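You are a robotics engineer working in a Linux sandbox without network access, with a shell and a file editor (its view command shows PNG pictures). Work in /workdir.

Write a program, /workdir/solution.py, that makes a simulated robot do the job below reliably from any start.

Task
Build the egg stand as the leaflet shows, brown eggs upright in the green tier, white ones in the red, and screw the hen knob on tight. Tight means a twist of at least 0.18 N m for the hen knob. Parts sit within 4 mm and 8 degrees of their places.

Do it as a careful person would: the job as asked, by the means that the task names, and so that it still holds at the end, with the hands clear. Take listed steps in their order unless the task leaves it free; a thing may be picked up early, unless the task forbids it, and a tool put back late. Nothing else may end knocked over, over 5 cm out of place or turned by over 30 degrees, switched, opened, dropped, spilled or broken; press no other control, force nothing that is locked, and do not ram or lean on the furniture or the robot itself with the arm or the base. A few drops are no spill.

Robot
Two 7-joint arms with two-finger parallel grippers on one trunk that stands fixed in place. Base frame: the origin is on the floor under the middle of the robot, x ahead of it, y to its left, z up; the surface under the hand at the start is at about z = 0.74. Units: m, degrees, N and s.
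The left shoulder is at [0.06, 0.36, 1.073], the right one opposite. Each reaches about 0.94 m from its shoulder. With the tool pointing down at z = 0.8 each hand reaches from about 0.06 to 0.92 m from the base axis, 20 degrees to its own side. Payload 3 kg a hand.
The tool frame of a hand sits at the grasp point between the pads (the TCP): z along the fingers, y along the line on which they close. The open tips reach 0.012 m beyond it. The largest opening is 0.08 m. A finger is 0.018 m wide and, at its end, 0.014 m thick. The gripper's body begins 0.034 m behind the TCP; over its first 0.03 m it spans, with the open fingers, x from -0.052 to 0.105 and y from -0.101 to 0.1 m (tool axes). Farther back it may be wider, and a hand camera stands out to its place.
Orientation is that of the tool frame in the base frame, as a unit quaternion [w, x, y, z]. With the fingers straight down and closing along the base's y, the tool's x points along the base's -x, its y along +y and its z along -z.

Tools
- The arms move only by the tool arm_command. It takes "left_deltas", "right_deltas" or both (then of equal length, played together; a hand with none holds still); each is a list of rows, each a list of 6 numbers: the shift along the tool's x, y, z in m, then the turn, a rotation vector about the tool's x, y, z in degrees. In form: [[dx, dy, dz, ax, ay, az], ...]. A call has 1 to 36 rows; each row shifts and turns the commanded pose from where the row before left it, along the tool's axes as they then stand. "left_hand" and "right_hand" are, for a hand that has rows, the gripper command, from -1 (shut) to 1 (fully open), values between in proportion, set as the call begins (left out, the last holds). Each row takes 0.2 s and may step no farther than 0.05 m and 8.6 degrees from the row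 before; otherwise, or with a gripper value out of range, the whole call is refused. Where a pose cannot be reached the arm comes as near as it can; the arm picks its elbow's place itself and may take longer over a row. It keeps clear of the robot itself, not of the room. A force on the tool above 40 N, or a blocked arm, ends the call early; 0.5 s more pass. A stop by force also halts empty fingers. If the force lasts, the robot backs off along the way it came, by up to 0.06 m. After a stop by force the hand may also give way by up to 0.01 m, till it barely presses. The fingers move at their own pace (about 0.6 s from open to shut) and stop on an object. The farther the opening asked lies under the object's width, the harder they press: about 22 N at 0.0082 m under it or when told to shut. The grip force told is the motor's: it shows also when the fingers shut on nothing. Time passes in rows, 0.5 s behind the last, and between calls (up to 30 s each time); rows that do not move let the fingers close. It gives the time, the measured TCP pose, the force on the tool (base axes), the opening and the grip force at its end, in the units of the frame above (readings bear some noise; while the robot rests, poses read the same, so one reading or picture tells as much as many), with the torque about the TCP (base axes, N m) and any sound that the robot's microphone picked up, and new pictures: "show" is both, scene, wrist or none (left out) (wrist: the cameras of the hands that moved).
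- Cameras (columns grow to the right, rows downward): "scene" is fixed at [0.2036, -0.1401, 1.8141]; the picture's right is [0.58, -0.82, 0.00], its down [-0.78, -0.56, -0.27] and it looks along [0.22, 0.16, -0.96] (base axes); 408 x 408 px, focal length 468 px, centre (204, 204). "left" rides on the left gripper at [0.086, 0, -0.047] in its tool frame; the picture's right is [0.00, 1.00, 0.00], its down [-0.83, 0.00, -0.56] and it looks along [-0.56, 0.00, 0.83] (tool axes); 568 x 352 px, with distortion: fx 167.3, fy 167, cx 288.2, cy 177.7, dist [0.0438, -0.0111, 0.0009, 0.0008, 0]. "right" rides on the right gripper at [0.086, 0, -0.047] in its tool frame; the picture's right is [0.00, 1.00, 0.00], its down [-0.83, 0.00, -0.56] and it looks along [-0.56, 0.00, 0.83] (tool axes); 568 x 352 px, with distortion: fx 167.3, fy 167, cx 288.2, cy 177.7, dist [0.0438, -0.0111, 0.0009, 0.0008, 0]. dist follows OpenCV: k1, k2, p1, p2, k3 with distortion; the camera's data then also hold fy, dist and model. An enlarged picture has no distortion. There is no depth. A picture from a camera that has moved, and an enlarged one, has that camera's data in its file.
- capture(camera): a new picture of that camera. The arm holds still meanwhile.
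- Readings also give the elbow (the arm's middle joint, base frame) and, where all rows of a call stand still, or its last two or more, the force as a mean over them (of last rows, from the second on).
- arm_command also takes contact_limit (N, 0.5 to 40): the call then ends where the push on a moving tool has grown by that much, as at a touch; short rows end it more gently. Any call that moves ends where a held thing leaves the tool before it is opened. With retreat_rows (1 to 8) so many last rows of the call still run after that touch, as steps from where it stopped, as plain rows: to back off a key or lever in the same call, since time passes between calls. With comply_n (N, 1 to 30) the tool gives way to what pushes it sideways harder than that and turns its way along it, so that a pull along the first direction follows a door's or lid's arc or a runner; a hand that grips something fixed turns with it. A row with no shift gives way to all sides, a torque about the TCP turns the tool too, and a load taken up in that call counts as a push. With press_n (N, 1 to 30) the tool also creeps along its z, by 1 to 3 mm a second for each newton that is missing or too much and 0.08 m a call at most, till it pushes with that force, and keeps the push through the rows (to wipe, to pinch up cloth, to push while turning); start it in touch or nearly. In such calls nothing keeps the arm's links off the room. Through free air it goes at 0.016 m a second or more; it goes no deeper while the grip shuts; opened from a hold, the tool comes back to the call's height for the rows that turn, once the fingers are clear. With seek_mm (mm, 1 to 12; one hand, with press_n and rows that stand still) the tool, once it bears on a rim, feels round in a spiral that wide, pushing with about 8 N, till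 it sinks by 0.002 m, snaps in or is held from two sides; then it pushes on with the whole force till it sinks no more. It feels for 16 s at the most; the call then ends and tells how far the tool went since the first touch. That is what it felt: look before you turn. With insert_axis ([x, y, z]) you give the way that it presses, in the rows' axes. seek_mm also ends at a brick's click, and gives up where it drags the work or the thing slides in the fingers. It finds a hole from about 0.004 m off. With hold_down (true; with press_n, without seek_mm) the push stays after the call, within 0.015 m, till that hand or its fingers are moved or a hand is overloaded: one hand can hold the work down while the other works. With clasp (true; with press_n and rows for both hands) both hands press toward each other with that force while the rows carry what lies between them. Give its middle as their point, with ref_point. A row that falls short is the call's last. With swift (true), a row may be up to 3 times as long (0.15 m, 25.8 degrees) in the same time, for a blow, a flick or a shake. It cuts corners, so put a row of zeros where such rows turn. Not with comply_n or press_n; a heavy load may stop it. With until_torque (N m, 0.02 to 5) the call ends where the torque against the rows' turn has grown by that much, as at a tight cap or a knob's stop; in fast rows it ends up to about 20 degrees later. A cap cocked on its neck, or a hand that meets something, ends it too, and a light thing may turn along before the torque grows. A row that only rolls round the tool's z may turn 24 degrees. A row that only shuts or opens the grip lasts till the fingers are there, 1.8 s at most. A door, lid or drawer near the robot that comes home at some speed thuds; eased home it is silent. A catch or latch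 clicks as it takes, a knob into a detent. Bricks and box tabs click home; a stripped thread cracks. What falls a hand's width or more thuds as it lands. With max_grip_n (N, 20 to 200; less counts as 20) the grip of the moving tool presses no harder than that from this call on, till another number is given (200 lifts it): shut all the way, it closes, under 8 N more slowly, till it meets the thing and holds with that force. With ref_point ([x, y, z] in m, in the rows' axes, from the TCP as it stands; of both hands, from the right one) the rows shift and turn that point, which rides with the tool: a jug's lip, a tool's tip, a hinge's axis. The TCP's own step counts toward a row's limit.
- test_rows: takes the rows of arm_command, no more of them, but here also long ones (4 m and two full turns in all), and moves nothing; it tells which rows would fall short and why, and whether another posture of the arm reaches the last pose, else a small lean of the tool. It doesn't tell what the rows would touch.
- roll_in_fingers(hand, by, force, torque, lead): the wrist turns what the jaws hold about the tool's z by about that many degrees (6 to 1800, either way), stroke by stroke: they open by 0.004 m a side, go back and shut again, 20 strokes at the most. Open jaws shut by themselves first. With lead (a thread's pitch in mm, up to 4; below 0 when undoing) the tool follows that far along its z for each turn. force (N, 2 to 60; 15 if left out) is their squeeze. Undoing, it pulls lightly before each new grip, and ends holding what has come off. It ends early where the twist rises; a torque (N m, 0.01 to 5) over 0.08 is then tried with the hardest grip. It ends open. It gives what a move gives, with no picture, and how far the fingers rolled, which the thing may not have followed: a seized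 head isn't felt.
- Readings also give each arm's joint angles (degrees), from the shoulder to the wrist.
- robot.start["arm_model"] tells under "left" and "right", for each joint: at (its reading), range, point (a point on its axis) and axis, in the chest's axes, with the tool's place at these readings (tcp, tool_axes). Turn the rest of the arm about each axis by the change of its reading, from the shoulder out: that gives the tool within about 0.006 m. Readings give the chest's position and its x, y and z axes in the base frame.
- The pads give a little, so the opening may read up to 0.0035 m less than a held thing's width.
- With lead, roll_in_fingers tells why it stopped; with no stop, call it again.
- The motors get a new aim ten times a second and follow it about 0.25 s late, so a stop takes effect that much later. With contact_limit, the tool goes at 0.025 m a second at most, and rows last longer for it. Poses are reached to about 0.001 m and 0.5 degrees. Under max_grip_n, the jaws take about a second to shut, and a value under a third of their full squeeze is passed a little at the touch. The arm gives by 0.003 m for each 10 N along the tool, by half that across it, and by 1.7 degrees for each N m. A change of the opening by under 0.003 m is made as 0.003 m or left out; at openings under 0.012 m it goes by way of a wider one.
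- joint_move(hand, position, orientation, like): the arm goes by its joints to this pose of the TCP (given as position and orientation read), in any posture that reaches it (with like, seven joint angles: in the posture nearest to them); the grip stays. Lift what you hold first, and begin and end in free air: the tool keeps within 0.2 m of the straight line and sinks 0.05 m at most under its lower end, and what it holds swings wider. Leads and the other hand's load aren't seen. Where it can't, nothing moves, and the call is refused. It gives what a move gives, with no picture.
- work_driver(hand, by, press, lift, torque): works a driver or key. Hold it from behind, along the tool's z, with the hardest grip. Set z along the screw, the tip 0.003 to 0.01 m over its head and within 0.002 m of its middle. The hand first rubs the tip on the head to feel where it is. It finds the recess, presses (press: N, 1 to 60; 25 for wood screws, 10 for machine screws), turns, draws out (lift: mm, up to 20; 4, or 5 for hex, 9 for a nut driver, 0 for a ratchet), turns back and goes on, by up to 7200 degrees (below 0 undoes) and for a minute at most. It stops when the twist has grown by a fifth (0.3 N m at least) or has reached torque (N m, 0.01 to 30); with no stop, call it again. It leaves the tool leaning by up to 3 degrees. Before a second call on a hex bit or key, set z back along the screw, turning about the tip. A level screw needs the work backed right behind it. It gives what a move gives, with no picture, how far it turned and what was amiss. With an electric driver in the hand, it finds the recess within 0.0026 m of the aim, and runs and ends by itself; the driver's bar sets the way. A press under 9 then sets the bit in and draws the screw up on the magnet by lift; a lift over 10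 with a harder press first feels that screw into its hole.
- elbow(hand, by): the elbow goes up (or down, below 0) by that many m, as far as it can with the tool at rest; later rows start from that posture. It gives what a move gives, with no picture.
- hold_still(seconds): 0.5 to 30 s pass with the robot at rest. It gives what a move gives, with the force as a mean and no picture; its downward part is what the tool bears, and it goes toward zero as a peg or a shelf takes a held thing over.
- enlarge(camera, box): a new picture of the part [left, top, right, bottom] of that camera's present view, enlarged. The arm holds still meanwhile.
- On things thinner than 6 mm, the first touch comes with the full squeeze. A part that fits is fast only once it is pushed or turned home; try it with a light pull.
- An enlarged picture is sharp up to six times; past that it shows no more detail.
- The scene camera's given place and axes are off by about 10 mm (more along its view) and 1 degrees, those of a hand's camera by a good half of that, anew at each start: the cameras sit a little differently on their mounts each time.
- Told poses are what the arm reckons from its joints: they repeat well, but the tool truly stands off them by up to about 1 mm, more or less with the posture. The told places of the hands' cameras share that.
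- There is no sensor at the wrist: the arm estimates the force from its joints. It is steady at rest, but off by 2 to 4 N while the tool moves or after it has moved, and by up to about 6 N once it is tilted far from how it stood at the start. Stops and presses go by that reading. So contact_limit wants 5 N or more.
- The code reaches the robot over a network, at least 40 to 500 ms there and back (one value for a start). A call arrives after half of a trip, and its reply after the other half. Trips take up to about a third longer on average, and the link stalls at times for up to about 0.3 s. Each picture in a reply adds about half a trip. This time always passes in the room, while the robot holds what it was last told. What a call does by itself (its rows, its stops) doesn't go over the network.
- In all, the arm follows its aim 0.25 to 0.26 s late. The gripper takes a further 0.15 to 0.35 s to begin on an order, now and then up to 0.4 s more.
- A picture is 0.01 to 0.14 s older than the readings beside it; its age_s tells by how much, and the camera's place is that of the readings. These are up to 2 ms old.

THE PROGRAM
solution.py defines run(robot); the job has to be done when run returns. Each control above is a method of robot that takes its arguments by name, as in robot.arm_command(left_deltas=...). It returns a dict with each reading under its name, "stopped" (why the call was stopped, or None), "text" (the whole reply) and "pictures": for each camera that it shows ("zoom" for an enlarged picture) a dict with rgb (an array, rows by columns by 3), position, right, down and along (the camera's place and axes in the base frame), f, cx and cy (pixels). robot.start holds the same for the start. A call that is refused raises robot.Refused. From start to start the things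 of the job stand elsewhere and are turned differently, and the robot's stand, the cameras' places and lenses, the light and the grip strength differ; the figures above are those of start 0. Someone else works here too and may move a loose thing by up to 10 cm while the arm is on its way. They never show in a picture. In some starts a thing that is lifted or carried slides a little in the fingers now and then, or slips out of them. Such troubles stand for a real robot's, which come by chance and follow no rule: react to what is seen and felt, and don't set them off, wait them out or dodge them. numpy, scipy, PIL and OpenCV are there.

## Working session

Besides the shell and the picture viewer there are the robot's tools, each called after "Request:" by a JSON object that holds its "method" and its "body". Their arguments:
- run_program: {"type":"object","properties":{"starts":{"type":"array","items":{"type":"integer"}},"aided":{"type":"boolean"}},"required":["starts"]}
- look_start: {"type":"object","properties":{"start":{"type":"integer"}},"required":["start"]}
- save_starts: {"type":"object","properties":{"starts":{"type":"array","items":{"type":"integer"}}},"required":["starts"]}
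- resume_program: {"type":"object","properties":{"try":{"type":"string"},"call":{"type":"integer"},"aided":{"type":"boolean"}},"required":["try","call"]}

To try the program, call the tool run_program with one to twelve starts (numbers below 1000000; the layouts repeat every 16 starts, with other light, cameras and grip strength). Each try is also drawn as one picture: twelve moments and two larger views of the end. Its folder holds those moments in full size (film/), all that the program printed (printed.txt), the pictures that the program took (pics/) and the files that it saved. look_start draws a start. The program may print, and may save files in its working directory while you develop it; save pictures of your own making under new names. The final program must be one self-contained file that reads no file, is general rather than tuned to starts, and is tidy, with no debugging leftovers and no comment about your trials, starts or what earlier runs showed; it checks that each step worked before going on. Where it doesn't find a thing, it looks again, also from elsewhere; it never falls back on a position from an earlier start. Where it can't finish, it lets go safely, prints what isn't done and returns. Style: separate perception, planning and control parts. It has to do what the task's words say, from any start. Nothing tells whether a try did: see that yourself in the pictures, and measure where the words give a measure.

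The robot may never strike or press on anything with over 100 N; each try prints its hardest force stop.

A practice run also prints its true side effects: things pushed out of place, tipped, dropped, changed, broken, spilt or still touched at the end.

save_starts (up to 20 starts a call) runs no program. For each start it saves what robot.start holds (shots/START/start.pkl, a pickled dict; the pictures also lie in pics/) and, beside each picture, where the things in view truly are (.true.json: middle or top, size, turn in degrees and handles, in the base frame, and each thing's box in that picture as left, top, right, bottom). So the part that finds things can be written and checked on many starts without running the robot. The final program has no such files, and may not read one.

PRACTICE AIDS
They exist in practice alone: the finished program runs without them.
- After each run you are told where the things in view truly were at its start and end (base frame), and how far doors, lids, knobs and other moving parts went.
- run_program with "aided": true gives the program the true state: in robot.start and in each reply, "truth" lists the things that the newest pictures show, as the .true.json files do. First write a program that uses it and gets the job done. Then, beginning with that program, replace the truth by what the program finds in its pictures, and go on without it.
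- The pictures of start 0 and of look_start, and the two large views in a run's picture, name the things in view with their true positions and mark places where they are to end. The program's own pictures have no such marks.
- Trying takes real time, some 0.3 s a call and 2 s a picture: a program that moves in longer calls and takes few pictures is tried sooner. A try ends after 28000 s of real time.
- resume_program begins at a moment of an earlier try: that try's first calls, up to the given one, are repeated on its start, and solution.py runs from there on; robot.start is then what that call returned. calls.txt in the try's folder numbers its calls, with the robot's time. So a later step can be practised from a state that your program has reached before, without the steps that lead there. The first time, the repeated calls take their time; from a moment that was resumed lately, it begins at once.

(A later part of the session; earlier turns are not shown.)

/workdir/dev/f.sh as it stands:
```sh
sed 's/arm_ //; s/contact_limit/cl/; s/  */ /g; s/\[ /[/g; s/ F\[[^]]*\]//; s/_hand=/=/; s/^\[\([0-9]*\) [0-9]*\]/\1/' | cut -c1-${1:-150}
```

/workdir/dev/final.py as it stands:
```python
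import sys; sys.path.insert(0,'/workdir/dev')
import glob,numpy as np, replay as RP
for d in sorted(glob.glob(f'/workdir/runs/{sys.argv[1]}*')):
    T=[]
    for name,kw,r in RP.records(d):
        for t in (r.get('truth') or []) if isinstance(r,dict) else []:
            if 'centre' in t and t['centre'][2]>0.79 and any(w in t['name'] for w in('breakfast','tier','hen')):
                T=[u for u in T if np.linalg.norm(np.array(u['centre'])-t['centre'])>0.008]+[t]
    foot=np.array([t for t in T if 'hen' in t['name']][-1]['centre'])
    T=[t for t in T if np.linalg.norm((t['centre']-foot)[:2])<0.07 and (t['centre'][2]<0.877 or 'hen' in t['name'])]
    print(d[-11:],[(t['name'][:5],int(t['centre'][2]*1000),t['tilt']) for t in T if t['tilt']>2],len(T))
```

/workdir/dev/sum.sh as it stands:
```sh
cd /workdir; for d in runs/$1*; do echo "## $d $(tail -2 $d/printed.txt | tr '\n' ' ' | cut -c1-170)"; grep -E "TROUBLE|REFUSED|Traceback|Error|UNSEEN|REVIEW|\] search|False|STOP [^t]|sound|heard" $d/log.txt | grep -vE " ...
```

Request:
{"method": "run_program", "body": {"starts": [97,98,103,104,105,107,108,109,100,101,96,99], "aided": true}}

```text
start 97: the program ran to its end; ended at 1287 s after 600 calls; force stops 0; side effects: none; picture: runs/025_start97/film.png
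truly, at the start (base frame, m): egg stand foot middle [0.668, 0.115, 0.827], turned -43.0 degrees; short collar middle [0.43, 0.204, 0.758], turned -30.0 degrees; large egg tier middle [0.669, 0.444, 0.761], turned 87.0 degrees; breakfast egg middle [0.526, -0.012, 0.777], turned -128.0 degrees; breakfast egg middle [0.443, 0.13, 0.777], turned -53.0 degrees; breakfast egg middle [0.605, -0.115, 0.781], turned -90.0 degrees; breakfast egg middle [0.675, -0.077, 0.781], turned -90.0 degrees; long collar middle [0.651, 0.24, 0.769], turned -68.0 degrees; small egg tier middle [0.485, 0.4, 0.761], turned -90.0 degrees; breakfast egg middle [0.425, 0.034, 0.777], turned 159.0 degrees; breakfast egg middle [0.458, -0.214, 0.777], turned -47.0 degrees; breakfast egg middle [0.605, -0.04, 0.781], turned -90.0 degrees; breakfast egg middle [0.771, -0.099, 0.768], turned 40.0 degrees; short collar middle [0.417, 0.298, 0.758], turned 117.0 degrees; hen knob middle [0.497, 0.065, 0.762], turned 87.0 degrees; egg stand parts board middle [0.57, 0.16, 0.751], turned -90.0 degrees
truly, at the end (base frame, m): egg stand foot middle [0.668, 0.115, 0.827], turned -43.0 degrees; short collar middle [0.668, 0.116, 0.776], turned -88.0 degrees; large egg tier middle [0.668, 0.116, 0.797], turned 47.0 degrees; breakfast egg middle [0.622, 0.159, 0.808], turned -73.0 degrees; breakfast egg middle [0.712, 0.162, 0.809], turned 42.0 degrees; breakfast egg middle [0.625, 0.069, 0.809], turned -108.0 degrees; breakfast egg middle [0.715, 0.072, 0.809], turned -137.0 degrees; long collar middle [0.668, 0.116, 0.829], turned -52.0 degrees; small egg tier middle [0.668, 0.116, 0.861], turned -133.0 degrees; breakfast egg middle [0.666, 0.17, 0.873], turned -170.0 degrees; breakfast egg middle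 [0.67, 0.062, 0.873], turned -15.0 degrees; breakfast egg middle [0.722, 0.118, 0.873], turned 27.0 degrees; breakfast egg middle [0.614, 0.113, 0.873], turned 30.0 degrees; short collar middle [0.667, 0.115, 0.882], turned 59.0 degrees; hen knob middle [0.668, 0.115, 0.92], turned 125.0 degrees
Trying again: the left hand was stopped: stopped in row 4 (left hand): the held thing left the tool; the commanded pose is now the measured one.
The egg stand is built and the hen knob is tight.
calls 600 clock 1287 real 1724 cpu 146

start 98: the program ran to its end; ended at 1226 s after 538 calls; force stops 0; side effects: none; picture: runs/025_start98/film.png
truly, at the start (base frame, m): egg stand foot middle [0.56, 0.19, 0.827], turned -90.0 degrees; short collar middle [0.352, 0.181, 0.755], turned 12.0 degrees; large egg tier middle [0.59, 0.45, 0.761], turned -45.0 degrees; breakfast egg middle [0.461, 0.082, 0.777], turned 12.0 degrees; breakfast egg middle [0.485, -0.102, 0.781], turned -90.0 degrees; breakfast egg middle [0.37, 0.104, 0.777], turned 66.0 degrees; breakfast egg middle [0.718, -0.076, 0.768], turned -19.0 degrees; long collar middle [0.649, 0.285, 0.769], turned 78.0 degrees; small egg tier middle [0.435, 0.45, 0.761], turned -90.0 degrees; breakfast egg middle [0.393, -0.154, 0.777], turned 47.0 degrees; breakfast egg middle [0.485, -0.027, 0.781], turned -90.0 degrees; breakfast egg middle [0.644, 0.085, 0.777], turned -38.0 degrees; breakfast egg middle [0.625, -0.102, 0.781], turned -90.0 degrees; short collar middle [0.433, 0.322, 0.758], turned -4.0 degrees; hen knob middle [0.558, 0.01, 0.778], turned -124.0 degrees; egg stand parts board middle [0.52, 0.21, 0.751], turned -90.0 degrees
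truly, at the end (base frame, m): egg stand foot middle [0.561, 0.19, 0.827], turned -90.0 degrees; short collar middle [0.561, 0.19, 0.776], turned -63.0 degrees; large egg tier middle [0.56, 0.19, 0.797], turned -90.0 degrees; breakfast egg middle [0.624, 0.19, 0.808], turned 59.0 degrees; breakfast egg middle [0.56, 0.254, 0.809], turned -141.0 degrees; breakfast egg middle [0.496, 0.19, 0.809], turned 113.0 degrees; breakfast egg middle [0.56, 0.126, 0.809], turned -2.0 degrees; long collar middle [0.561, 0.19, 0.829], turned 139.0 degrees; small egg tier middle [0.56, 0.19, 0.861], turned -179.0 degrees; breakfast egg middle [0.6, 0.153, 0.873], turned 94.0 degrees; breakfast egg middle [0.523, 0.151, 0.873], turned -122.0 degrees; breakfast egg middle [0.598, 0.229, 0.873], turned -79.0 degrees; breakfast egg middle [0.521, 0.227, 0.872], turned -71.0 degrees; short collar middle [0.561, 0.19, 0.882], turned -16.0 degrees; hen knob middle [0.56, 0.191, 0.92], turned -55.0 degrees
The egg stand is built and the hen knob is tight.
calls 538 clock 1226 real 1677 cpu 169

start 103: the program ran to its end; ended at 1136 s after 552 calls; force stops 0; side effects: none; picture: runs/025_start103/film.png
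truly, at the start (base frame, m): egg stand foot middle [0.631, 0.185, 0.827], turned -19.0 degrees; short collar middle [0.412, 0.239, 0.758], turned 89.0 degrees; large egg tier middle [0.64, 0.45, 0.761], turned -45.0 degrees; breakfast egg middle [0.509, 0.083, 0.777], turned 89.0 degrees; breakfast egg middle [0.535, -0.103, 0.781], turned -90.0 degrees; breakfast egg middle [0.605, -0.065, 0.781], turned -90.0 degrees; breakfast egg middle [0.675, -0.028, 0.781], turned -90.0 degrees; long collar middle [0.762, 0.113, 0.763], turned -89.0 degrees; small egg tier middle [0.485, 0.45, 0.761], turned -90.0 degrees; breakfast egg middle [0.424, -0.154, 0.777], turned -60.0 degrees; breakfast egg middle [0.535, -0.028, 0.781], turned -90.0 degrees; breakfast egg middle [0.675, 0.045, 0.777], turned 38.0 degrees; breakfast egg middle [0.773, -0.043, 0.768], turned -30.0 degrees; short collar middle [0.587, 0.296, 0.758], turned -92.0 degrees; hen knob middle [0.48, 0.15, 0.762], turned 26.0 degrees; teal t-shirt middle [0.759, -0.339, 0.775], its own corners (two of the hem, then the upper outer ends) [[0.783, -0.399, 0.741], [0.736, -0.349, 0.741], [0.77, -0.233, 0.741], [0.798, -0.315, 0.741]], the middle of its top edge [0.78, -0.323, 0.817], 17% lying open
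truly, at the end (base frame, m): egg stand foot middle [0.631, 0.185, 0.827], turned -19.0 degrees; short collar middle [0.631, 0.185, 0.882], turned 65.0 degrees; large egg tier middle [0.632, 0.185, 0.797], turned -19.0 degrees; breakfast egg middle [0.692, 0.164, 0.809], turned 114.0 degrees; breakfast egg middle [0.611, 0.125, 0.808], turned -79.0 degrees; breakfast egg middle [0.652, 0.246, 0.809], turned -130.0 degrees; breakfast egg middle [0.571, 0.206, 0.809], turned -37.0 degrees; long collar middle [0.632, 0.185, 0.829], turned -153.0 degrees; small egg tier middle [0.631, 0.185, 0.861], turned 161.0 degrees; breakfast egg middle [0.655, 0.136, 0.873], turned -17.0 degrees; breakfast egg middle [0.583, 0.161, 0.872], turned -94.0 degrees; breakfast egg middle [0.68, 0.209, 0.872], turned -64.0 degrees; breakfast egg middle [0.608, 0.233, 0.872], turned -94.0 degrees; short collar middle [0.631, 0.185, 0.776], turned -110.0 degrees; hen knob middle [0.632, 0.184, 0.92], turned 150.0 degrees
The egg stand is built and the hen knob is tight.
calls 552 clock 1136 real 1674 cpu 147

start 104: the program ran to its end; ended at 1153 s after 566 calls; force stops 0; side effects: none; picture: runs/025_start104/film.png
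truly, at the start (base frame, m): egg stand foot middle [0.56, 0.29, 0.827], turned -90.0 degrees; short collar middle [0.354, 0.277, 0.756], turned 142.0 degrees; large egg tier middle [0.59, 0.55, 0.761], turned -45.0 degrees; breakfast egg middle [0.642, 0.151, 0.777], turned 138.0 degrees; breakfast egg middle [0.414, -0.039, 0.777], turned -5.0 degrees; breakfast egg middle [0.555, 0.035, 0.781], turned -90.0 degrees; breakfast egg middle [0.674, 0.35, 0.777], turned -173.0 degrees; long collar middle [0.58, 0.41, 0.769], turned -90.0 degrees; small egg tier middle [0.435, 0.55, 0.761], turned -90.0 degrees; breakfast egg middle [0.374, 0.204, 0.777], turned -86.0 degrees; breakfast egg middle [0.485, 0.072, 0.781], turned -90.0 degrees; breakfast egg middle [0.468, 0.182, 0.777], turned 99.0 degrees; breakfast egg middle [0.625, -0.003, 0.781], turned -90.0 degrees; short collar middle [0.419, 0.38, 0.758], turned -128.0 degrees; hen knob middle [0.457, 0.263, 0.762], turned -112.0 degrees; egg stand parts board middle [0.52, 0.31, 0.751], turned -90.0 degrees
truly, at the end (base frame, m): egg stand foot middle [0.56, 0.29, 0.827], turned -90.0 degrees; short collar middle [0.561, 0.29, 0.776], turned 47.0 degrees; large egg tier middle [0.561, 0.29, 0.797], turned -89.0 degrees; breakfast egg middle [0.497, 0.289, 0.809], turned 50.0 degrees; breakfast egg middle [0.562, 0.226, 0.808], turned 30.0 degrees; breakfast egg middle [0.559, 0.354, 0.809], turned 42.0 degrees; breakfast egg middle [0.625, 0.291, 0.809], turned 153.0 degrees; long collar middle [0.561, 0.29, 0.829], turned 135.0 degrees; small egg tier middle [0.56, 0.289, 0.861], turned 179.0 degrees; breakfast egg middle [0.522, 0.252, 0.872], turned -106.0 degrees; breakfast egg middle [0.523,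 0.328, 0.873], turned -57.0 degrees; breakfast egg middle [0.599, 0.327, 0.873], turned -39.0 degrees; breakfast egg middle [0.598, 0.251, 0.872], turned -75.0 degrees; short collar middle [0.56, 0.29, 0.882], turned 141.0 degrees; hen knob middle [0.561, 0.289, 0.92], turned 162.0 degrees
The egg stand is built and the hen knob is tight.
calls 566 clock 1153 real 1721 cpu 159

start 105: the program ran to its end; ended at 1206 s after 589 calls; force stops 0; side effects: none; picture: runs/025_start105/film.png
truly, at the start (base frame, m): egg stand foot middle [0.464, 0.099, 0.827], turned 173.0 degrees; short collar middle [0.34, 0.168, 0.758], turned 176.0 degrees; large egg tier middle [0.54, 0.4, 0.761], turned -45.0 degrees; breakfast egg middle [0.365, -0.04, 0.781], turned -90.0 degrees; breakfast egg middle [0.35, -0.203, 0.777], turned 66.0 degrees; breakfast egg middle [0.505, -0.115, 0.781], turned -90.0 degrees; breakfast egg middle [0.66, -0.125, 0.768], turned 34.0 degrees; long collar middle [0.582, 0.159, 0.769], turned -119.0 degrees; small egg tier middle [0.385, 0.4, 0.761], turned -90.0 degrees; breakfast egg middle [0.34, 0.112, 0.777], turned -163.0 degrees; breakfast egg middle [0.435, -0.078, 0.781], turned -90.0 degrees; breakfast egg middle [0.586, 0.036, 0.777], turned 24.0 degrees; breakfast egg middle [0.575, -0.153, 0.781], turned -90.0 degrees; short collar middle [0.475, 0.233, 0.758], turned -8.0 degrees; hen knob middle [0.36, 0.038, 0.762], turned -23.0 degrees; teal t-shirt middle [0.659, -0.389, 0.775], its own corners (two of the hem, then the upper outer ends) [[0.683, -0.449, 0.741], [0.636, -0.399, 0.741], [0.669, -0.283, 0.741], [0.698, -0.365, 0.741]], the middle of its top edge [0.68, -0.373, 0.817], 17% lying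 open
truly, at the end (base frame, m): egg stand foot middle [0.465, 0.098, 0.827], turned 171.0 degrees; short collar middle [0.466, 0.098, 0.882], turned -103.0 degrees; large egg tier middle [0.466, 0.098, 0.797], turned -99.0 degrees; breakfast egg middle [0.529, 0.088, 0.809], turned -56.0 degrees; breakfast egg middle [0.456, 0.035, 0.809], turned 106.0 degrees; breakfast egg middle [0.403, 0.108, 0.809], turned -54.0 degrees; breakfast egg middle [0.476, 0.161, 0.808], turned 81.0 degrees; long collar middle [0.466, 0.098, 0.829], turned 157.0 degrees; small egg tier middle [0.466, 0.098, 0.861], turned 172.0 degrees; breakfast egg middle [0.434, 0.141, 0.873], turned -125.0 degrees; breakfast egg middle [0.423, 0.066, 0.873], turned -130.0 degrees; breakfast egg middle [0.509, 0.13, 0.873], turned -25.0 degrees; breakfast egg middle [0.498, 0.055, 0.872], turned -83.0 degrees; short collar middle [0.466, 0.098, 0.776], turned -16.0 degrees; hen knob middle [0.466, 0.097, 0.92], turned 132.0 degrees
Trying again: the left hand was stopped: stopped in row 4 (left hand): the held thing left the tool; the commanded pose is now the measured one.
Trying again: the part is not where it was.
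The egg stand is built and the hen knob is tight.
calls 589 clock 1206 real 1702 cpu 113

start 107: the program ran to its end; ended at 1306 s after 572 calls; force stops 0; side effects: none; picture: runs/025_start107/film.png
truly, at the start (base frame, m): egg stand foot middle [0.732, 0.256, 0.827], turned -106.0 degrees; short collar middle [0.516, 0.45, 0.758], turned 94.0 degrees; large egg tier middle [0.69, 0.55, 0.761], turned -45.0 degrees; breakfast egg middle [0.515, 0.11, 0.781], turned -90.0 degrees; breakfast egg middle [0.585, -0.002, 0.781], turned -90.0 degrees; breakfast egg middle [0.517, -0.032, 0.777], turned 34.0 degrees; breakfast egg middle [0.811, 0.033, 0.768], turned -142.0 degrees; long collar middle [0.802, 0.383, 0.754], turned -82.0 degrees; small egg tier middle [0.535, 0.55, 0.761], turned -90.0 degrees; breakfast egg middle [0.515, 0.035, 0.781], turned -90.0 degrees; breakfast egg middle [0.585, 0.073, 0.781], turned -90.0 degrees; breakfast egg middle [0.655, 0.11, 0.781], turned -90.0 degrees; breakfast egg middle [0.725, -0.002, 0.781], turned -90.0 degrees; short collar middle [0.51, 0.386, 0.758], turned 177.0 degrees; hen knob middle [0.509, 0.224, 0.762], turned 56.0 degrees; egg stand parts board middle [0.62, 0.31, 0.751], turned -90.0 degrees
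truly, at the end (base frame, m): egg stand foot middle [0.733, 0.256, 0.827], turned -106.0 degrees; short collar middle [0.733, 0.257, 0.882], turned 138.0 degrees; large egg tier middle [0.733, 0.257, 0.797], turned -15.0 degrees; breakfast egg middle [0.672, 0.273, 0.808], turned 165.0 degrees; breakfast egg middle [0.75, 0.318, 0.808], turned -15.0 degrees; breakfast egg middle [0.717, 0.195, 0.808], turned 45.0 degrees; breakfast egg middle [0.795, 0.24, 0.809], turned 84.0 degrees; long collar middle [0.733, 0.255, 0.829], turned 112.0 degrees; small egg tier middle [0.733, 0.257, 0.861], turned -107.0 degrees; breakfast egg middle [0.758, 0.209, 0.873], turned -80.0 degrees; breakfast egg middle [0.686, 0.231, 0.873], turned 44.0 degrees; breakfast egg middle [0.78, 0.282, 0.873], turned -136.0 degrees; breakfast egg middle [0.707, 0.304, 0.872], turned -61.0 degrees; short collar middle [0.734, 0.256, 0.776], turned 175.0 degrees; hen knob middle [0.733, 0.256, 0.92], turned 165.0 degrees
The egg stand is built and the hen knob is tight.
calls 572 clock 1305 real 1829 cpu 134

start 108: the program ran to its end; ended at 1396 s after 592 calls; force stops 0; side effects: none; picture: runs/025_start108/film.png
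truly, at the start (base frame, m): egg stand foot middle [0.56, 0.29, 0.827], turned -90.0 degrees; short collar middle [0.354, 0.396, 0.756], turned 77.0 degrees; large egg tier middle [0.59, 0.55, 0.761], turned -45.0 degrees; breakfast egg middle [0.669, 0.266, 0.777], turned 40.0 degrees; breakfast egg middle [0.392, -0.048, 0.777], turned -81.0 degrees; breakfast egg middle [0.555, 0.035, 0.781], turned -90.0 degrees; breakfast egg middle [0.625, 0.073, 0.781], turned -90.0 degrees; long collar middle [0.58, 0.41, 0.769], turned -90.0 degrees; small egg tier middle [0.435, 0.55, 0.761], turned -90.0 degrees; breakfast egg middle [0.415, 0.035, 0.781], turned -90.0 degrees; breakfast egg middle [0.485, 0.073, 0.781], turned -90.0 degrees; breakfast egg middle [0.451, 0.188, 0.777], turned 32.0 degrees; breakfast egg middle [0.717, 0.001, 0.768], turned 97.0 degrees; short collar middle [0.398, 0.457, 0.758], turned 11.0 degrees; hen knob middle [0.667, 0.2, 0.762], turned -169.0 degrees; teal t-shirt middle [0.709, -0.239, 0.775], its own corners (two of the hem, then the upper outer ends) [[0.733, -0.299, 0.741], [0.686, -0.248, 0.741], [0.72, -0.133, 0.741], [0.748, -0.214, 0.741]], the middle of its top edge [0.73, -0.223, 0.817], 17% lying open
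truly, at the end (base frame, m): egg stand foot middle [0.56, 0.29, 0.827], turned -90.0 degrees; short collar middle [0.56, 0.289, 0.776], turned -45.0 degrees; large egg tier middle [0.56, 0.291, 0.797], turned -90.0 degrees; breakfast egg middle [0.56, 0.355, 0.809], turned -52.0 degrees; breakfast egg middle [0.56, 0.226, 0.809], turned -52.0 degrees; breakfast egg middle [0.496, 0.291, 0.809], turned -156.0 degrees; breakfast egg middle [0.624, 0.29, 0.809], turned -26.0 degrees; long collar middle [0.56, 0.291, 0.829], turned 165.0 degrees; small egg tier middle [0.56, 0.29, 0.861], turned 179.0 degrees; breakfast egg middle [0.523, 0.329, 0.873], turned -53.0 degrees; breakfast egg middle [0.521, 0.253, 0.873], turned -78.0 degrees; breakfast egg middle [0.599, 0.328, 0.872], turned -106.0 degrees; breakfast egg middle [0.598, 0.251, 0.873], turned 108.0 degrees; short collar middle [0.56, 0.29, 0.882], turned -94.0 degrees; hen knob middle [0.56, 0.29, 0.92], turned 171.0 degrees
Trying again: the part is not where it was.
Trying again: the left hand was stopped: stopped in row 3 (left hand): the held thing left the tool; the commanded pose is now the measured one.
The egg stand is built and the hen knob is tight.
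calls 592 clock 1396 real 1845 cpu 152

start 109: the program ran to its end; ended at 1183 s after 581 calls; force stops 0; side effects: none; picture: runs/025_start109/film.png
truly, at the start (base frame, m): egg stand foot middle [0.66, 0.24, 0.827], turned -90.0 degrees; short collar middle [0.488, 0.359, 0.758], turned 6.0 degrees; large egg tier middle [0.69, 0.5, 0.761], turned -45.0 degrees; breakfast egg middle [0.515, 0.06, 0.781], turned -90.0 degrees; breakfast egg middle [0.585, -0.052, 0.781], turned -90.0 degrees; breakfast egg middle [0.655, -0.015, 0.781], turned -90.0 degrees; breakfast egg middle [0.725, 0.023, 0.781], turned -90.0 degrees; long collar middle [0.759, 0.34, 0.769], turned -17.0 degrees; small egg tier middle [0.535, 0.5, 0.761], turned -90.0 degrees; breakfast egg middle [0.478, 0.143, 0.777], turned -5.0 degrees; breakfast egg middle [0.585, 0.023, 0.781], turned -90.0 degrees; breakfast egg middle [0.58, 0.124, 0.777], turned -126.0 degrees; breakfast egg middle [0.801, 0.006, 0.768], turned -82.0 degrees; short collar middle [0.493, 0.203, 0.758], turned -84.0 degrees; hen knob middle [0.79, 0.141, 0.758], turned -17.0 degrees; egg stand parts board middle [0.62, 0.26, 0.751], turned -90.0 degrees
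truly, at the end (base frame, m): egg stand foot middle [0.66, 0.24, 0.827], turned -90.0 degrees; short collar middle [0.66, 0.239, 0.882], turned -39.0 degrees; large egg tier middle [0.66, 0.24, 0.797], turned -90.0 degrees; breakfast egg middle [0.596, 0.24, 0.808], turned -150.0 degrees; breakfast egg middle [0.66, 0.176, 0.808], turned -61.0 degrees; breakfast egg middle [0.66, 0.304, 0.809], turned -13.0 degrees; breakfast egg middle [0.724, 0.24, 0.809], turned -97.0 degrees; long collar middle [0.66, 0.241, 0.829], turned 44.0 degrees; small egg tier middle [0.66, 0.24, 0.861], turned 179.0 degrees; breakfast egg middle [0.621, 0.203, 0.872], turned -18.0 degrees; breakfast egg middle [0.622, 0.279, 0.873], turned -70.0 degrees; breakfast egg middle [0.699, 0.277, 0.873], turned 112.0 degrees; breakfast egg middle [0.698, 0.201, 0.873], turned 50.0 degrees; short collar middle [0.66, 0.24, 0.776], turned -25.0 degrees; hen knob middle [0.66, 0.24, 0.92], turned 154.0 degrees
The egg stand is built and the hen knob is tight.
calls 581 clock 1183 real 1716 cpu 186

start 100: the program ran to its end; ended at 1469 s after 689 calls; force stops 0; side effects: none; picture: runs/025_start100/film.png
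truly, at the start (base frame, m): egg stand foot middle [0.482, 0.145, 0.827], turned 138.0 degrees; large egg tier middle [0.54, 0.4, 0.761], turned -45.0 degrees; breakfast egg middle [0.365, -0.04, 0.781], turned -90.0 degrees; breakfast egg middle [0.435, -0.153, 0.781], turned -90.0 degrees; breakfast egg middle [0.343, 0.047, 0.777], turned 10.0 degrees; breakfast egg middle [0.692, -0.059, 0.76], turned -103.0 degrees; long collar middle [0.664, -0.004, 0.754], turned -84.0 degrees; small egg tier middle [0.385, 0.4, 0.761], turned -90.0 degrees; breakfast egg middle [0.365, -0.115, 0.781], turned -90.0 degrees; breakfast egg middle [0.435, -0.078, 0.781], turned -90.0 degrees; breakfast egg middle [0.616, 0.059, 0.777], turned 4.0 degrees; breakfast egg middle [0.65, -0.159, 0.768], turned 91.0 degrees; short collar middle [0.329, 0.22, 0.758], turned 85.0 degrees; hen knob middle [0.442, -0.023, 0.762], turned -110.0 degrees; egg stand parts board middle [0.47, 0.16, 0.751], turned -90.0 degrees; egg stand leaflet middle [0.796, 0.183, 0.873], turned -89.0 degrees
truly, at the end (base frame, m): egg stand foot middle [0.482, 0.145, 0.827], turned 137.0 degrees; short collar middle [0.483, 0.145, 0.882], turned -174.0 degrees; large egg tier middle [0.483, 0.146, 0.797], turned -43.0 degrees; breakfast egg middle [0.436, 0.189, 0.808], turned -73.0 degrees; breakfast egg middle [0.439, 0.099, 0.809], turned -36.0 degrees; breakfast egg middle [0.529, 0.102, 0.809], turned -105.0 degrees; breakfast egg middle [0.526, 0.192, 0.809], turned -125.0 degrees; long collar middle [0.482, 0.146, 0.829], turned -72.0 degrees; small egg tier middle [0.483, 0.145, 0.861], turned -133.0 degrees; breakfast egg middle [0.429, 0.143, 0.872], turned -27.0 degrees; breakfast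 egg middle [0.485, 0.092, 0.872], turned -88.0 degrees; breakfast egg middle [0.537, 0.148, 0.872], turned -88.0 degrees; breakfast egg middle [0.481, 0.199, 0.872], turned 152.0 degrees; short collar middle [0.482, 0.146, 0.776], turned 73.0 degrees; hen knob middle [0.482, 0.146, 0.92], turned -56.0 degrees
The egg stand is built and the hen knob is tight.
calls 689 clock 1469 real 2085 cpu 280

start 101: the program ran to its end; ended at 1185 s after 608 calls; force stops 0; side effects: none; picture: runs/025_start101/film.png
truly, at the start (base frame, m): egg stand foot middle [0.591, 0.032, 0.827], turned -30.0 degrees; short collar middle [0.449, 0.003, 0.758], turned -162.0 degrees; large egg tier middle [0.64, 0.35, 0.761], turned -45.0 degrees; breakfast egg middle [0.465, -0.09, 0.781], turned -90.0 degrees; breakfast egg middle [0.535, -0.203, 0.781], turned -90.0 degrees; breakfast egg middle [0.431, -0.254, 0.777], turned -8.0 degrees; breakfast egg middle [0.809, -0.199, 0.759], turned 90.0 degrees; long collar middle [0.697, 0.161, 0.769], turned -20.0 degrees; small egg tier middle [0.485, 0.35, 0.761], turned -90.0 degrees; breakfast egg middle [0.465, -0.165, 0.781], turned -90.0 degrees; breakfast egg middle [0.535, -0.128, 0.781], turned -90.0 degrees; breakfast egg middle [0.719, 0.055, 0.777], turned -31.0 degrees; breakfast egg middle [0.675, -0.203, 0.781], turned -90.0 degrees; short collar middle [0.421, 0.129, 0.758], turned 167.0 degrees; hen knob middle [0.469, 0.099, 0.762], turned 78.0 degrees; egg stand leaflet middle [0.896, 0.07, 0.873], turned -86.0 degrees
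truly, at the end (base frame, m): egg stand foot middle [0.591, 0.032, 0.827], turned -30.0 degrees; short collar middle [0.591, 0.032, 0.776], turned -148.0 degrees; large egg tier middle [0.592, 0.032, 0.797], turned -121.0 degrees; breakfast egg middle [0.646, -0.001, 0.809], turned -80.0 degrees; breakfast egg middle [0.537, 0.065, 0.809], turned -67.0 degrees; breakfast egg middle [0.624, 0.087, 0.809], turned 122.0 degrees; breakfast egg middle [0.559, -0.023, 0.809], turned -8.0 degrees; long collar middle [0.591, 0.032, 0.829], turned -5.0 degrees; small egg tier middle [0.591, 0.032, 0.861], turned 149.0 degrees; breakfast egg middle [0.579, 0.084, 0.872], turned -76.0 degrees; breakfast egg middle [0.539, 0.019, 0.872], turned -106.0 degrees; breakfast egg middle [0.644, 0.044, 0.872], turned -16.0 degrees; breakfast egg middle [0.604, -0.021, 0.873], turned -54.0 degrees; short collar middle [0.591, 0.031, 0.882], turned -104.0 degrees; hen knob middle [0.591, 0.031, 0.92], turned 122.0 degrees
Trying again: the fingers met something on their way down.
The egg stand is built and the hen knob is tight.
calls 608 clock 1185 real 1648 cpu 137

start 96: the program ran to its end; ended at 1056 s after 559 calls; force stops 0; side effects: none; picture: runs/025_start96/film.png
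truly, at the start (base frame, m): egg stand foot middle [0.561, 0.136, 0.827], turned -111.0 degrees; short collar middle [0.35, 0.291, 0.758], turned 30.0 degrees; large egg tier middle [0.54, 0.4, 0.761], turned -45.0 degrees; breakfast egg middle [0.432, 0.13, 0.777], turned -3.0 degrees; breakfast egg middle [0.344, -0.182, 0.777], turned 35.0 degrees; breakfast egg middle [0.505, -0.115, 0.781], turned -90.0 degrees; breakfast egg middle [0.674, -0.102, 0.768], turned 100.0 degrees; long collar middle [0.53, 0.26, 0.769], turned -90.0 degrees; small egg tier middle [0.385, 0.4, 0.761], turned -90.0 degrees; breakfast egg middle [0.365, -0.115, 0.781], turned -90.0 degrees; breakfast egg middle [0.435, -0.078, 0.781], turned -90.0 degrees; breakfast egg middle [0.622, 0.0, 0.777], turned 116.0 degrees; breakfast egg middle [0.575, -0.153, 0.781], turned -90.0 degrees; short collar middle [0.311, 0.02, 0.758], turned 175.0 degrees; hen knob middle [0.393, 0.022, 0.762], turned 180.0 degrees; egg stand parts board middle [0.47, 0.16, 0.751], turned -90.0 degrees
truly, at the end (base frame, m): egg stand foot middle [0.561, 0.136, 0.827], turned -111.0 degrees; short collar middle [0.561, 0.136, 0.776], turned 9.0 degrees; large egg tier middle [0.562, 0.136, 0.797], turned -112.0 degrees; breakfast egg middle [0.621, 0.112, 0.808], turned -52.0 degrees; breakfast egg middle [0.538, 0.077, 0.809], turned 60.0 degrees; breakfast egg middle [0.502, 0.16, 0.809], turned -74.0 degrees; breakfast egg middle [0.586, 0.196, 0.808], turned 127.0 degrees; long collar middle [0.562, 0.136, 0.829], turned -96.0 degrees; small egg tier middle [0.561, 0.136, 0.861], turned 157.0 degrees; breakfast egg middle [0.582, 0.086, 0.872], turned -68.0 degrees; breakfast egg middle [0.511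, 0.116, 0.872], turned -99.0 degrees; breakfast egg middle [0.611, 0.157, 0.872], turned 52.0 degrees; breakfast egg middle [0.541, 0.186, 0.872], turned -68.0 degrees; short collar middle [0.561, 0.136, 0.882], turned 124.0 degrees; hen knob middle [0.562, 0.135, 0.92], turned 123.0 degrees
Trying again: the part is not where it was.
The egg stand is built and the hen knob is tight.
calls 559 clock 1056 real 1494 cpu 95

start 99: the program ran to its end; ended at 1396 s after 704 calls; force stops 0; side effects: none; picture: runs/025_start99/film.png
truly, at the start (base frame, m): egg stand foot middle [0.651, 0.182, 0.827], turned -5.0 degrees; short collar middle [0.448, 0.171, 0.755], turned 121.0 degrees; large egg tier middle [0.689, 0.505, 0.761], turned -45.0 degrees; breakfast egg middle [0.511, 0.066, 0.781], turned -90.0 degrees; breakfast egg middle [0.475, -0.093, 0.777], turned 164.0 degrees; breakfast egg middle [0.65, -0.01, 0.781], turned -90.0 degrees; breakfast egg middle [0.721, 0.027, 0.781], turned -90.0 degrees; long collar middle [0.803, 0.322, 0.754], turned 87.0 degrees; small egg tier middle [0.534, 0.506, 0.761], turned -90.0 degrees; breakfast egg middle [0.51, -0.009, 0.781], turned -90.0 degrees; breakfast egg middle [0.633, 0.312, 0.777], turned 19.0 degrees; breakfast egg middle [0.765, 0.172, 0.777], turned 99.0 degrees; breakfast egg middle [0.8, -0.043, 0.768], turned 176.0 degrees; short collar middle [0.559, 0.283, 0.758], turned -4.0 degrees; hen knob middle [0.522, 0.156, 0.762], turned -165.0 degrees; teal t-shirt middle [0.809, -0.289, 0.775], its own corners (two of the hem, then the upper outer ends) [[0.833, -0.349, 0.741], [0.786, -0.298, 0.741], [0.82, -0.183, 0.741], [0.848, -0.264, 0.741]], the middle of its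 top edge [0.83, -0.273, 0.817], 17% lying open
truly, at the end (base frame, m): egg stand foot middle [0.651, 0.183, 0.827], turned -5.0 degrees; short collar middle [0.651, 0.182, 0.776], turned 2.0 degrees; large egg tier middle [0.651, 0.183, 0.797], turned -95.0 degrees; breakfast egg middle [0.587, 0.189, 0.808], turned -34.0 degrees; breakfast egg middle [0.645, 0.119, 0.809], turned -172.0 degrees; breakfast egg middle [0.657, 0.247, 0.809], turned 44.0 degrees; breakfast egg middle [0.715, 0.177, 0.809], turned -100.0 degrees; long collar middle [0.652, 0.182, 0.829], turned -54.0 degrees; small egg tier middle [0.651, 0.183, 0.861], turned 175.0 degrees; breakfast egg middle [0.616, 0.224, 0.873], turned -64.0 degrees; breakfast egg middle [0.692, 0.217, 0.872], turned -20.0 degrees; breakfast egg middle [0.609, 0.148, 0.872], turned -50.0 degrees; breakfast egg middle [0.685, 0.141, 0.872], turned 129.0 degrees; short collar middle [0.652, 0.182, 0.882], turned -39.0 degrees; hen knob middle [0.651, 0.182, 0.92], turned 145.0 degrees
Trying again: the part is not where it was.
Trying again: the left hand was stopped: stopped in row 5 (left hand): the held thing left the tool; the commanded pose is now the measured one.
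The egg stand is built and the hen knob is tight.
calls 704 clock 1396 real 1961 cpu 208
```

```bash
cd /workdir; bash dev/sum.sh 025 130 9 | grep -v "right=0.12\|left=0.12" | sed 's/The egg stand is built and the hen knob is tight.//; s/the commanded pose is now the measured//' | cut -c1-135; python dev/final.py 025
```

```text
## runs/025_start100  calls 689 clock 1469 real 2085 cpu 280 
324 in hand UNSEEN shift[0. 0. 0.] turn0.0 long_collar:b [586 320 804] t90.0 s0.82 ERR[-0.3 0.6 1. ] tt90
497 REVIEW upper short collar
501 reviewed False
[680 1455] released twist 0.37
## runs/025_start101  calls 608 clock 1185 real 1648 cpu 137 
111 !!! TROUBLE the fingers met something on their way down
[598 1171] released twist 0.30
## runs/025_start103  calls 552 clock 1136 real 1674 cpu 147 
[543 1120] released twist 0.32
## runs/025_start104  calls 566 clock 1153 real 1721 cpu 159 
225 in hand UNSEEN shift[0. 0. 0.] turn0.0 egg:b [561 354 849] t0.1 s0.88 ERR[2.3 1.8 0.6] tt4
333 seated? brown egg False off[-0.1 0.5 0.1] egg:b [560 354 809] t6.9 s0.77 ERR[0.7 -0.3 0.2] tt4
333 REVIEW brown egg
449 in hand UNSEEN shift[0. 0. 0.] turn0.0 hen:w [495 664 819] t0.1 s0.80 ERR[1. -0.2 -0.4] tt2
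468 in hand UNSEEN shift[0. 0. 0.] turn0.0 hen:w [561 289 946] t0.3 s0.80 ERR[-0. -1. 1.3] tt5
472 l press_n=8 seek_mm=3 [561. 288.5 929.8] w24.9 Tz-0.09 STOP it sank and bears again, or is held from two sides; the commanded 
[554 1138] released twist 0.46
## runs/025_start105  calls 589 clock 1206 real 1702 cpu 113 
131 l [539.7 400.4 889. ] w21.9 Tz0.02 STOP the held thing left the tool;  
131 !!! TROUBLE the left hand was stopped: stopped in row 4 (left hand): the held thing left the tool; the commanded pose is now t
139 REVIEW green tier
143 reviewed False
299 confirm False red_tier:r [385 400 760] t0.0 s0.85 ERR[-29.6 -54.9 -1. ] tt0 dyaw0.1
299 !!! TROUBLE the part is not where it was
499 r press_n=8 seek_mm=3 [463.4 97.8 928.9] w25.2 Tz-0.03 STOP it sank and bears again, or is held from two sides; the commanded 
[582 1195] released twist 0.35
## runs/025_start107  calls 572 clock 1305 real 1829 cpu 134 
216 stand False s0.00 ERR[1.7 0.8 1.5] tt0 dyaw-1.0 | tier t1.7 tw0.9
470 in hand UNSEEN shift[0. 0. 0.] turn0.0 hen:w [734 257 948] t0.2 s0.73 ERR[-0.7 -0.3 1.1] tt1
[560 1282] released twist 0.30
## runs/025_start108  calls 592 clock 1396 real 1845 cpu 152 
115 confirm False green_tier:g [589 550 761] t0.0 s0.87 ERR[16.4 25.3 -0.4] tt0 dyaw0.1
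115 !!! TROUBLE the part is not where it was
283 l [435.5 550.5 875.1] w5.9 Tz0.05 STOP the held thing left the tool;  
283 !!! TROUBLE the left hand was stopped: stopped in row 3 (left hand): the held thing left the tool; the commanded pose is now t
289 REVIEW red tier
293 reviewed False
[584 1382] released twist 0.28
## runs/025_start109  calls 581 clock 1183 real 1716 cpu 186 
[571 1169] released twist 0.29
## runs/025_start96  calls 559 clock 1056 real 1494 cpu 95 
95 confirm False green_tier:g [540 400 762] t0.0 s0.88 ERR[24.9 57.2 0.8] tt0 dyaw-2.0
95 !!! TROUBLE the part is not where it was
[548 1041] released twist 0.45
## runs/025_start97  calls 600 clock 1287 real 1724 cpu 146 
174 seated? brown egg False off[-0. -1.2 -0.7] egg:b [621 158 809] t12.6 s0.84 ERR[-0.1 0.9 -0.4] tt11
174 REVIEW brown egg
178 seated? brown egg False off[0. -1.7 -1.2] egg:b [621 157 808] t11.3 s0.88 ERR[-0. 0.4 -0.9] tt11
178 reviewed False
288 l [485.4 400. 799.3] w21.0 Tz0.10 STOP the held thing left the tool;  
288 !!! TROUBLE the left hand was stopped: stopped in row 4 (left hand): the held thing left the tool; the commanded pose is now t
296 REVIEW red tier
300 reviewed False
[590 1272] released twist 0.31
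## runs/025_start98  calls 538 clock 1226 real 1677 cpu 169 
[529 1210] released twist 0.33
## runs/025_start99  calls 704 clock 1396 real 1961 cpu 208 
93 confirm False egg:w [764 173 778] t4.6 s0.86 ERR[15.5 61.8 6.8] tt83
93 !!! TROUBLE the part is not where it was
143 l [516.6 157.4 857.4] w0.0 Tz0.00 STOP the held thing left the tool;  
143 !!! TROUBLE the left hand was stopped: stopped in row 5 (left hand): the held thing left the tool; the commanded pose is now t
229 seated? brown egg False off[-0.2 -0.4 -0.6] egg:b [715 175 809] t5.5 s0.68 ERR[0.3 -0.6 0.9] tt5
229 REVIEW brown egg
233 seated? brown egg False off[-0.1 0.2 -0.9] egg:b [715 176 809] t7.4 s0.79 ERR[0.5 -0.1 0.6] tt5
233 reviewed False
334 seated? brown egg False off[0.5 0.4 -0.1] egg:b [716 177 809] t5.9 s0.74 ERR[0.9 -0.3 0.4] tt1
[683 1365] released twist 0.29
25_start100 [] 16
25_start101 [('break', 809, 3)] 16
25_start103 [('break', 873, 3)] 16
25_start104 [('break', 844, 4), ('hen k', 942, 5), ('break', 809, 3), ('break', 873, 3)] 16
25_start105 [('break', 809, 3)] 17
25_start107 [('break', 844, 4), ('break', 809, 3)] 16
25_start108 [('break', 809, 3), ('break', 873, 3)] 16
25_start109 [] 16
025_start96 [] 16
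025_start97 [] 16
025_start98 [] 16
025_start99 [('break', 845, 5), ('break', 809, 4), ('break', 873, 3)] 17
```

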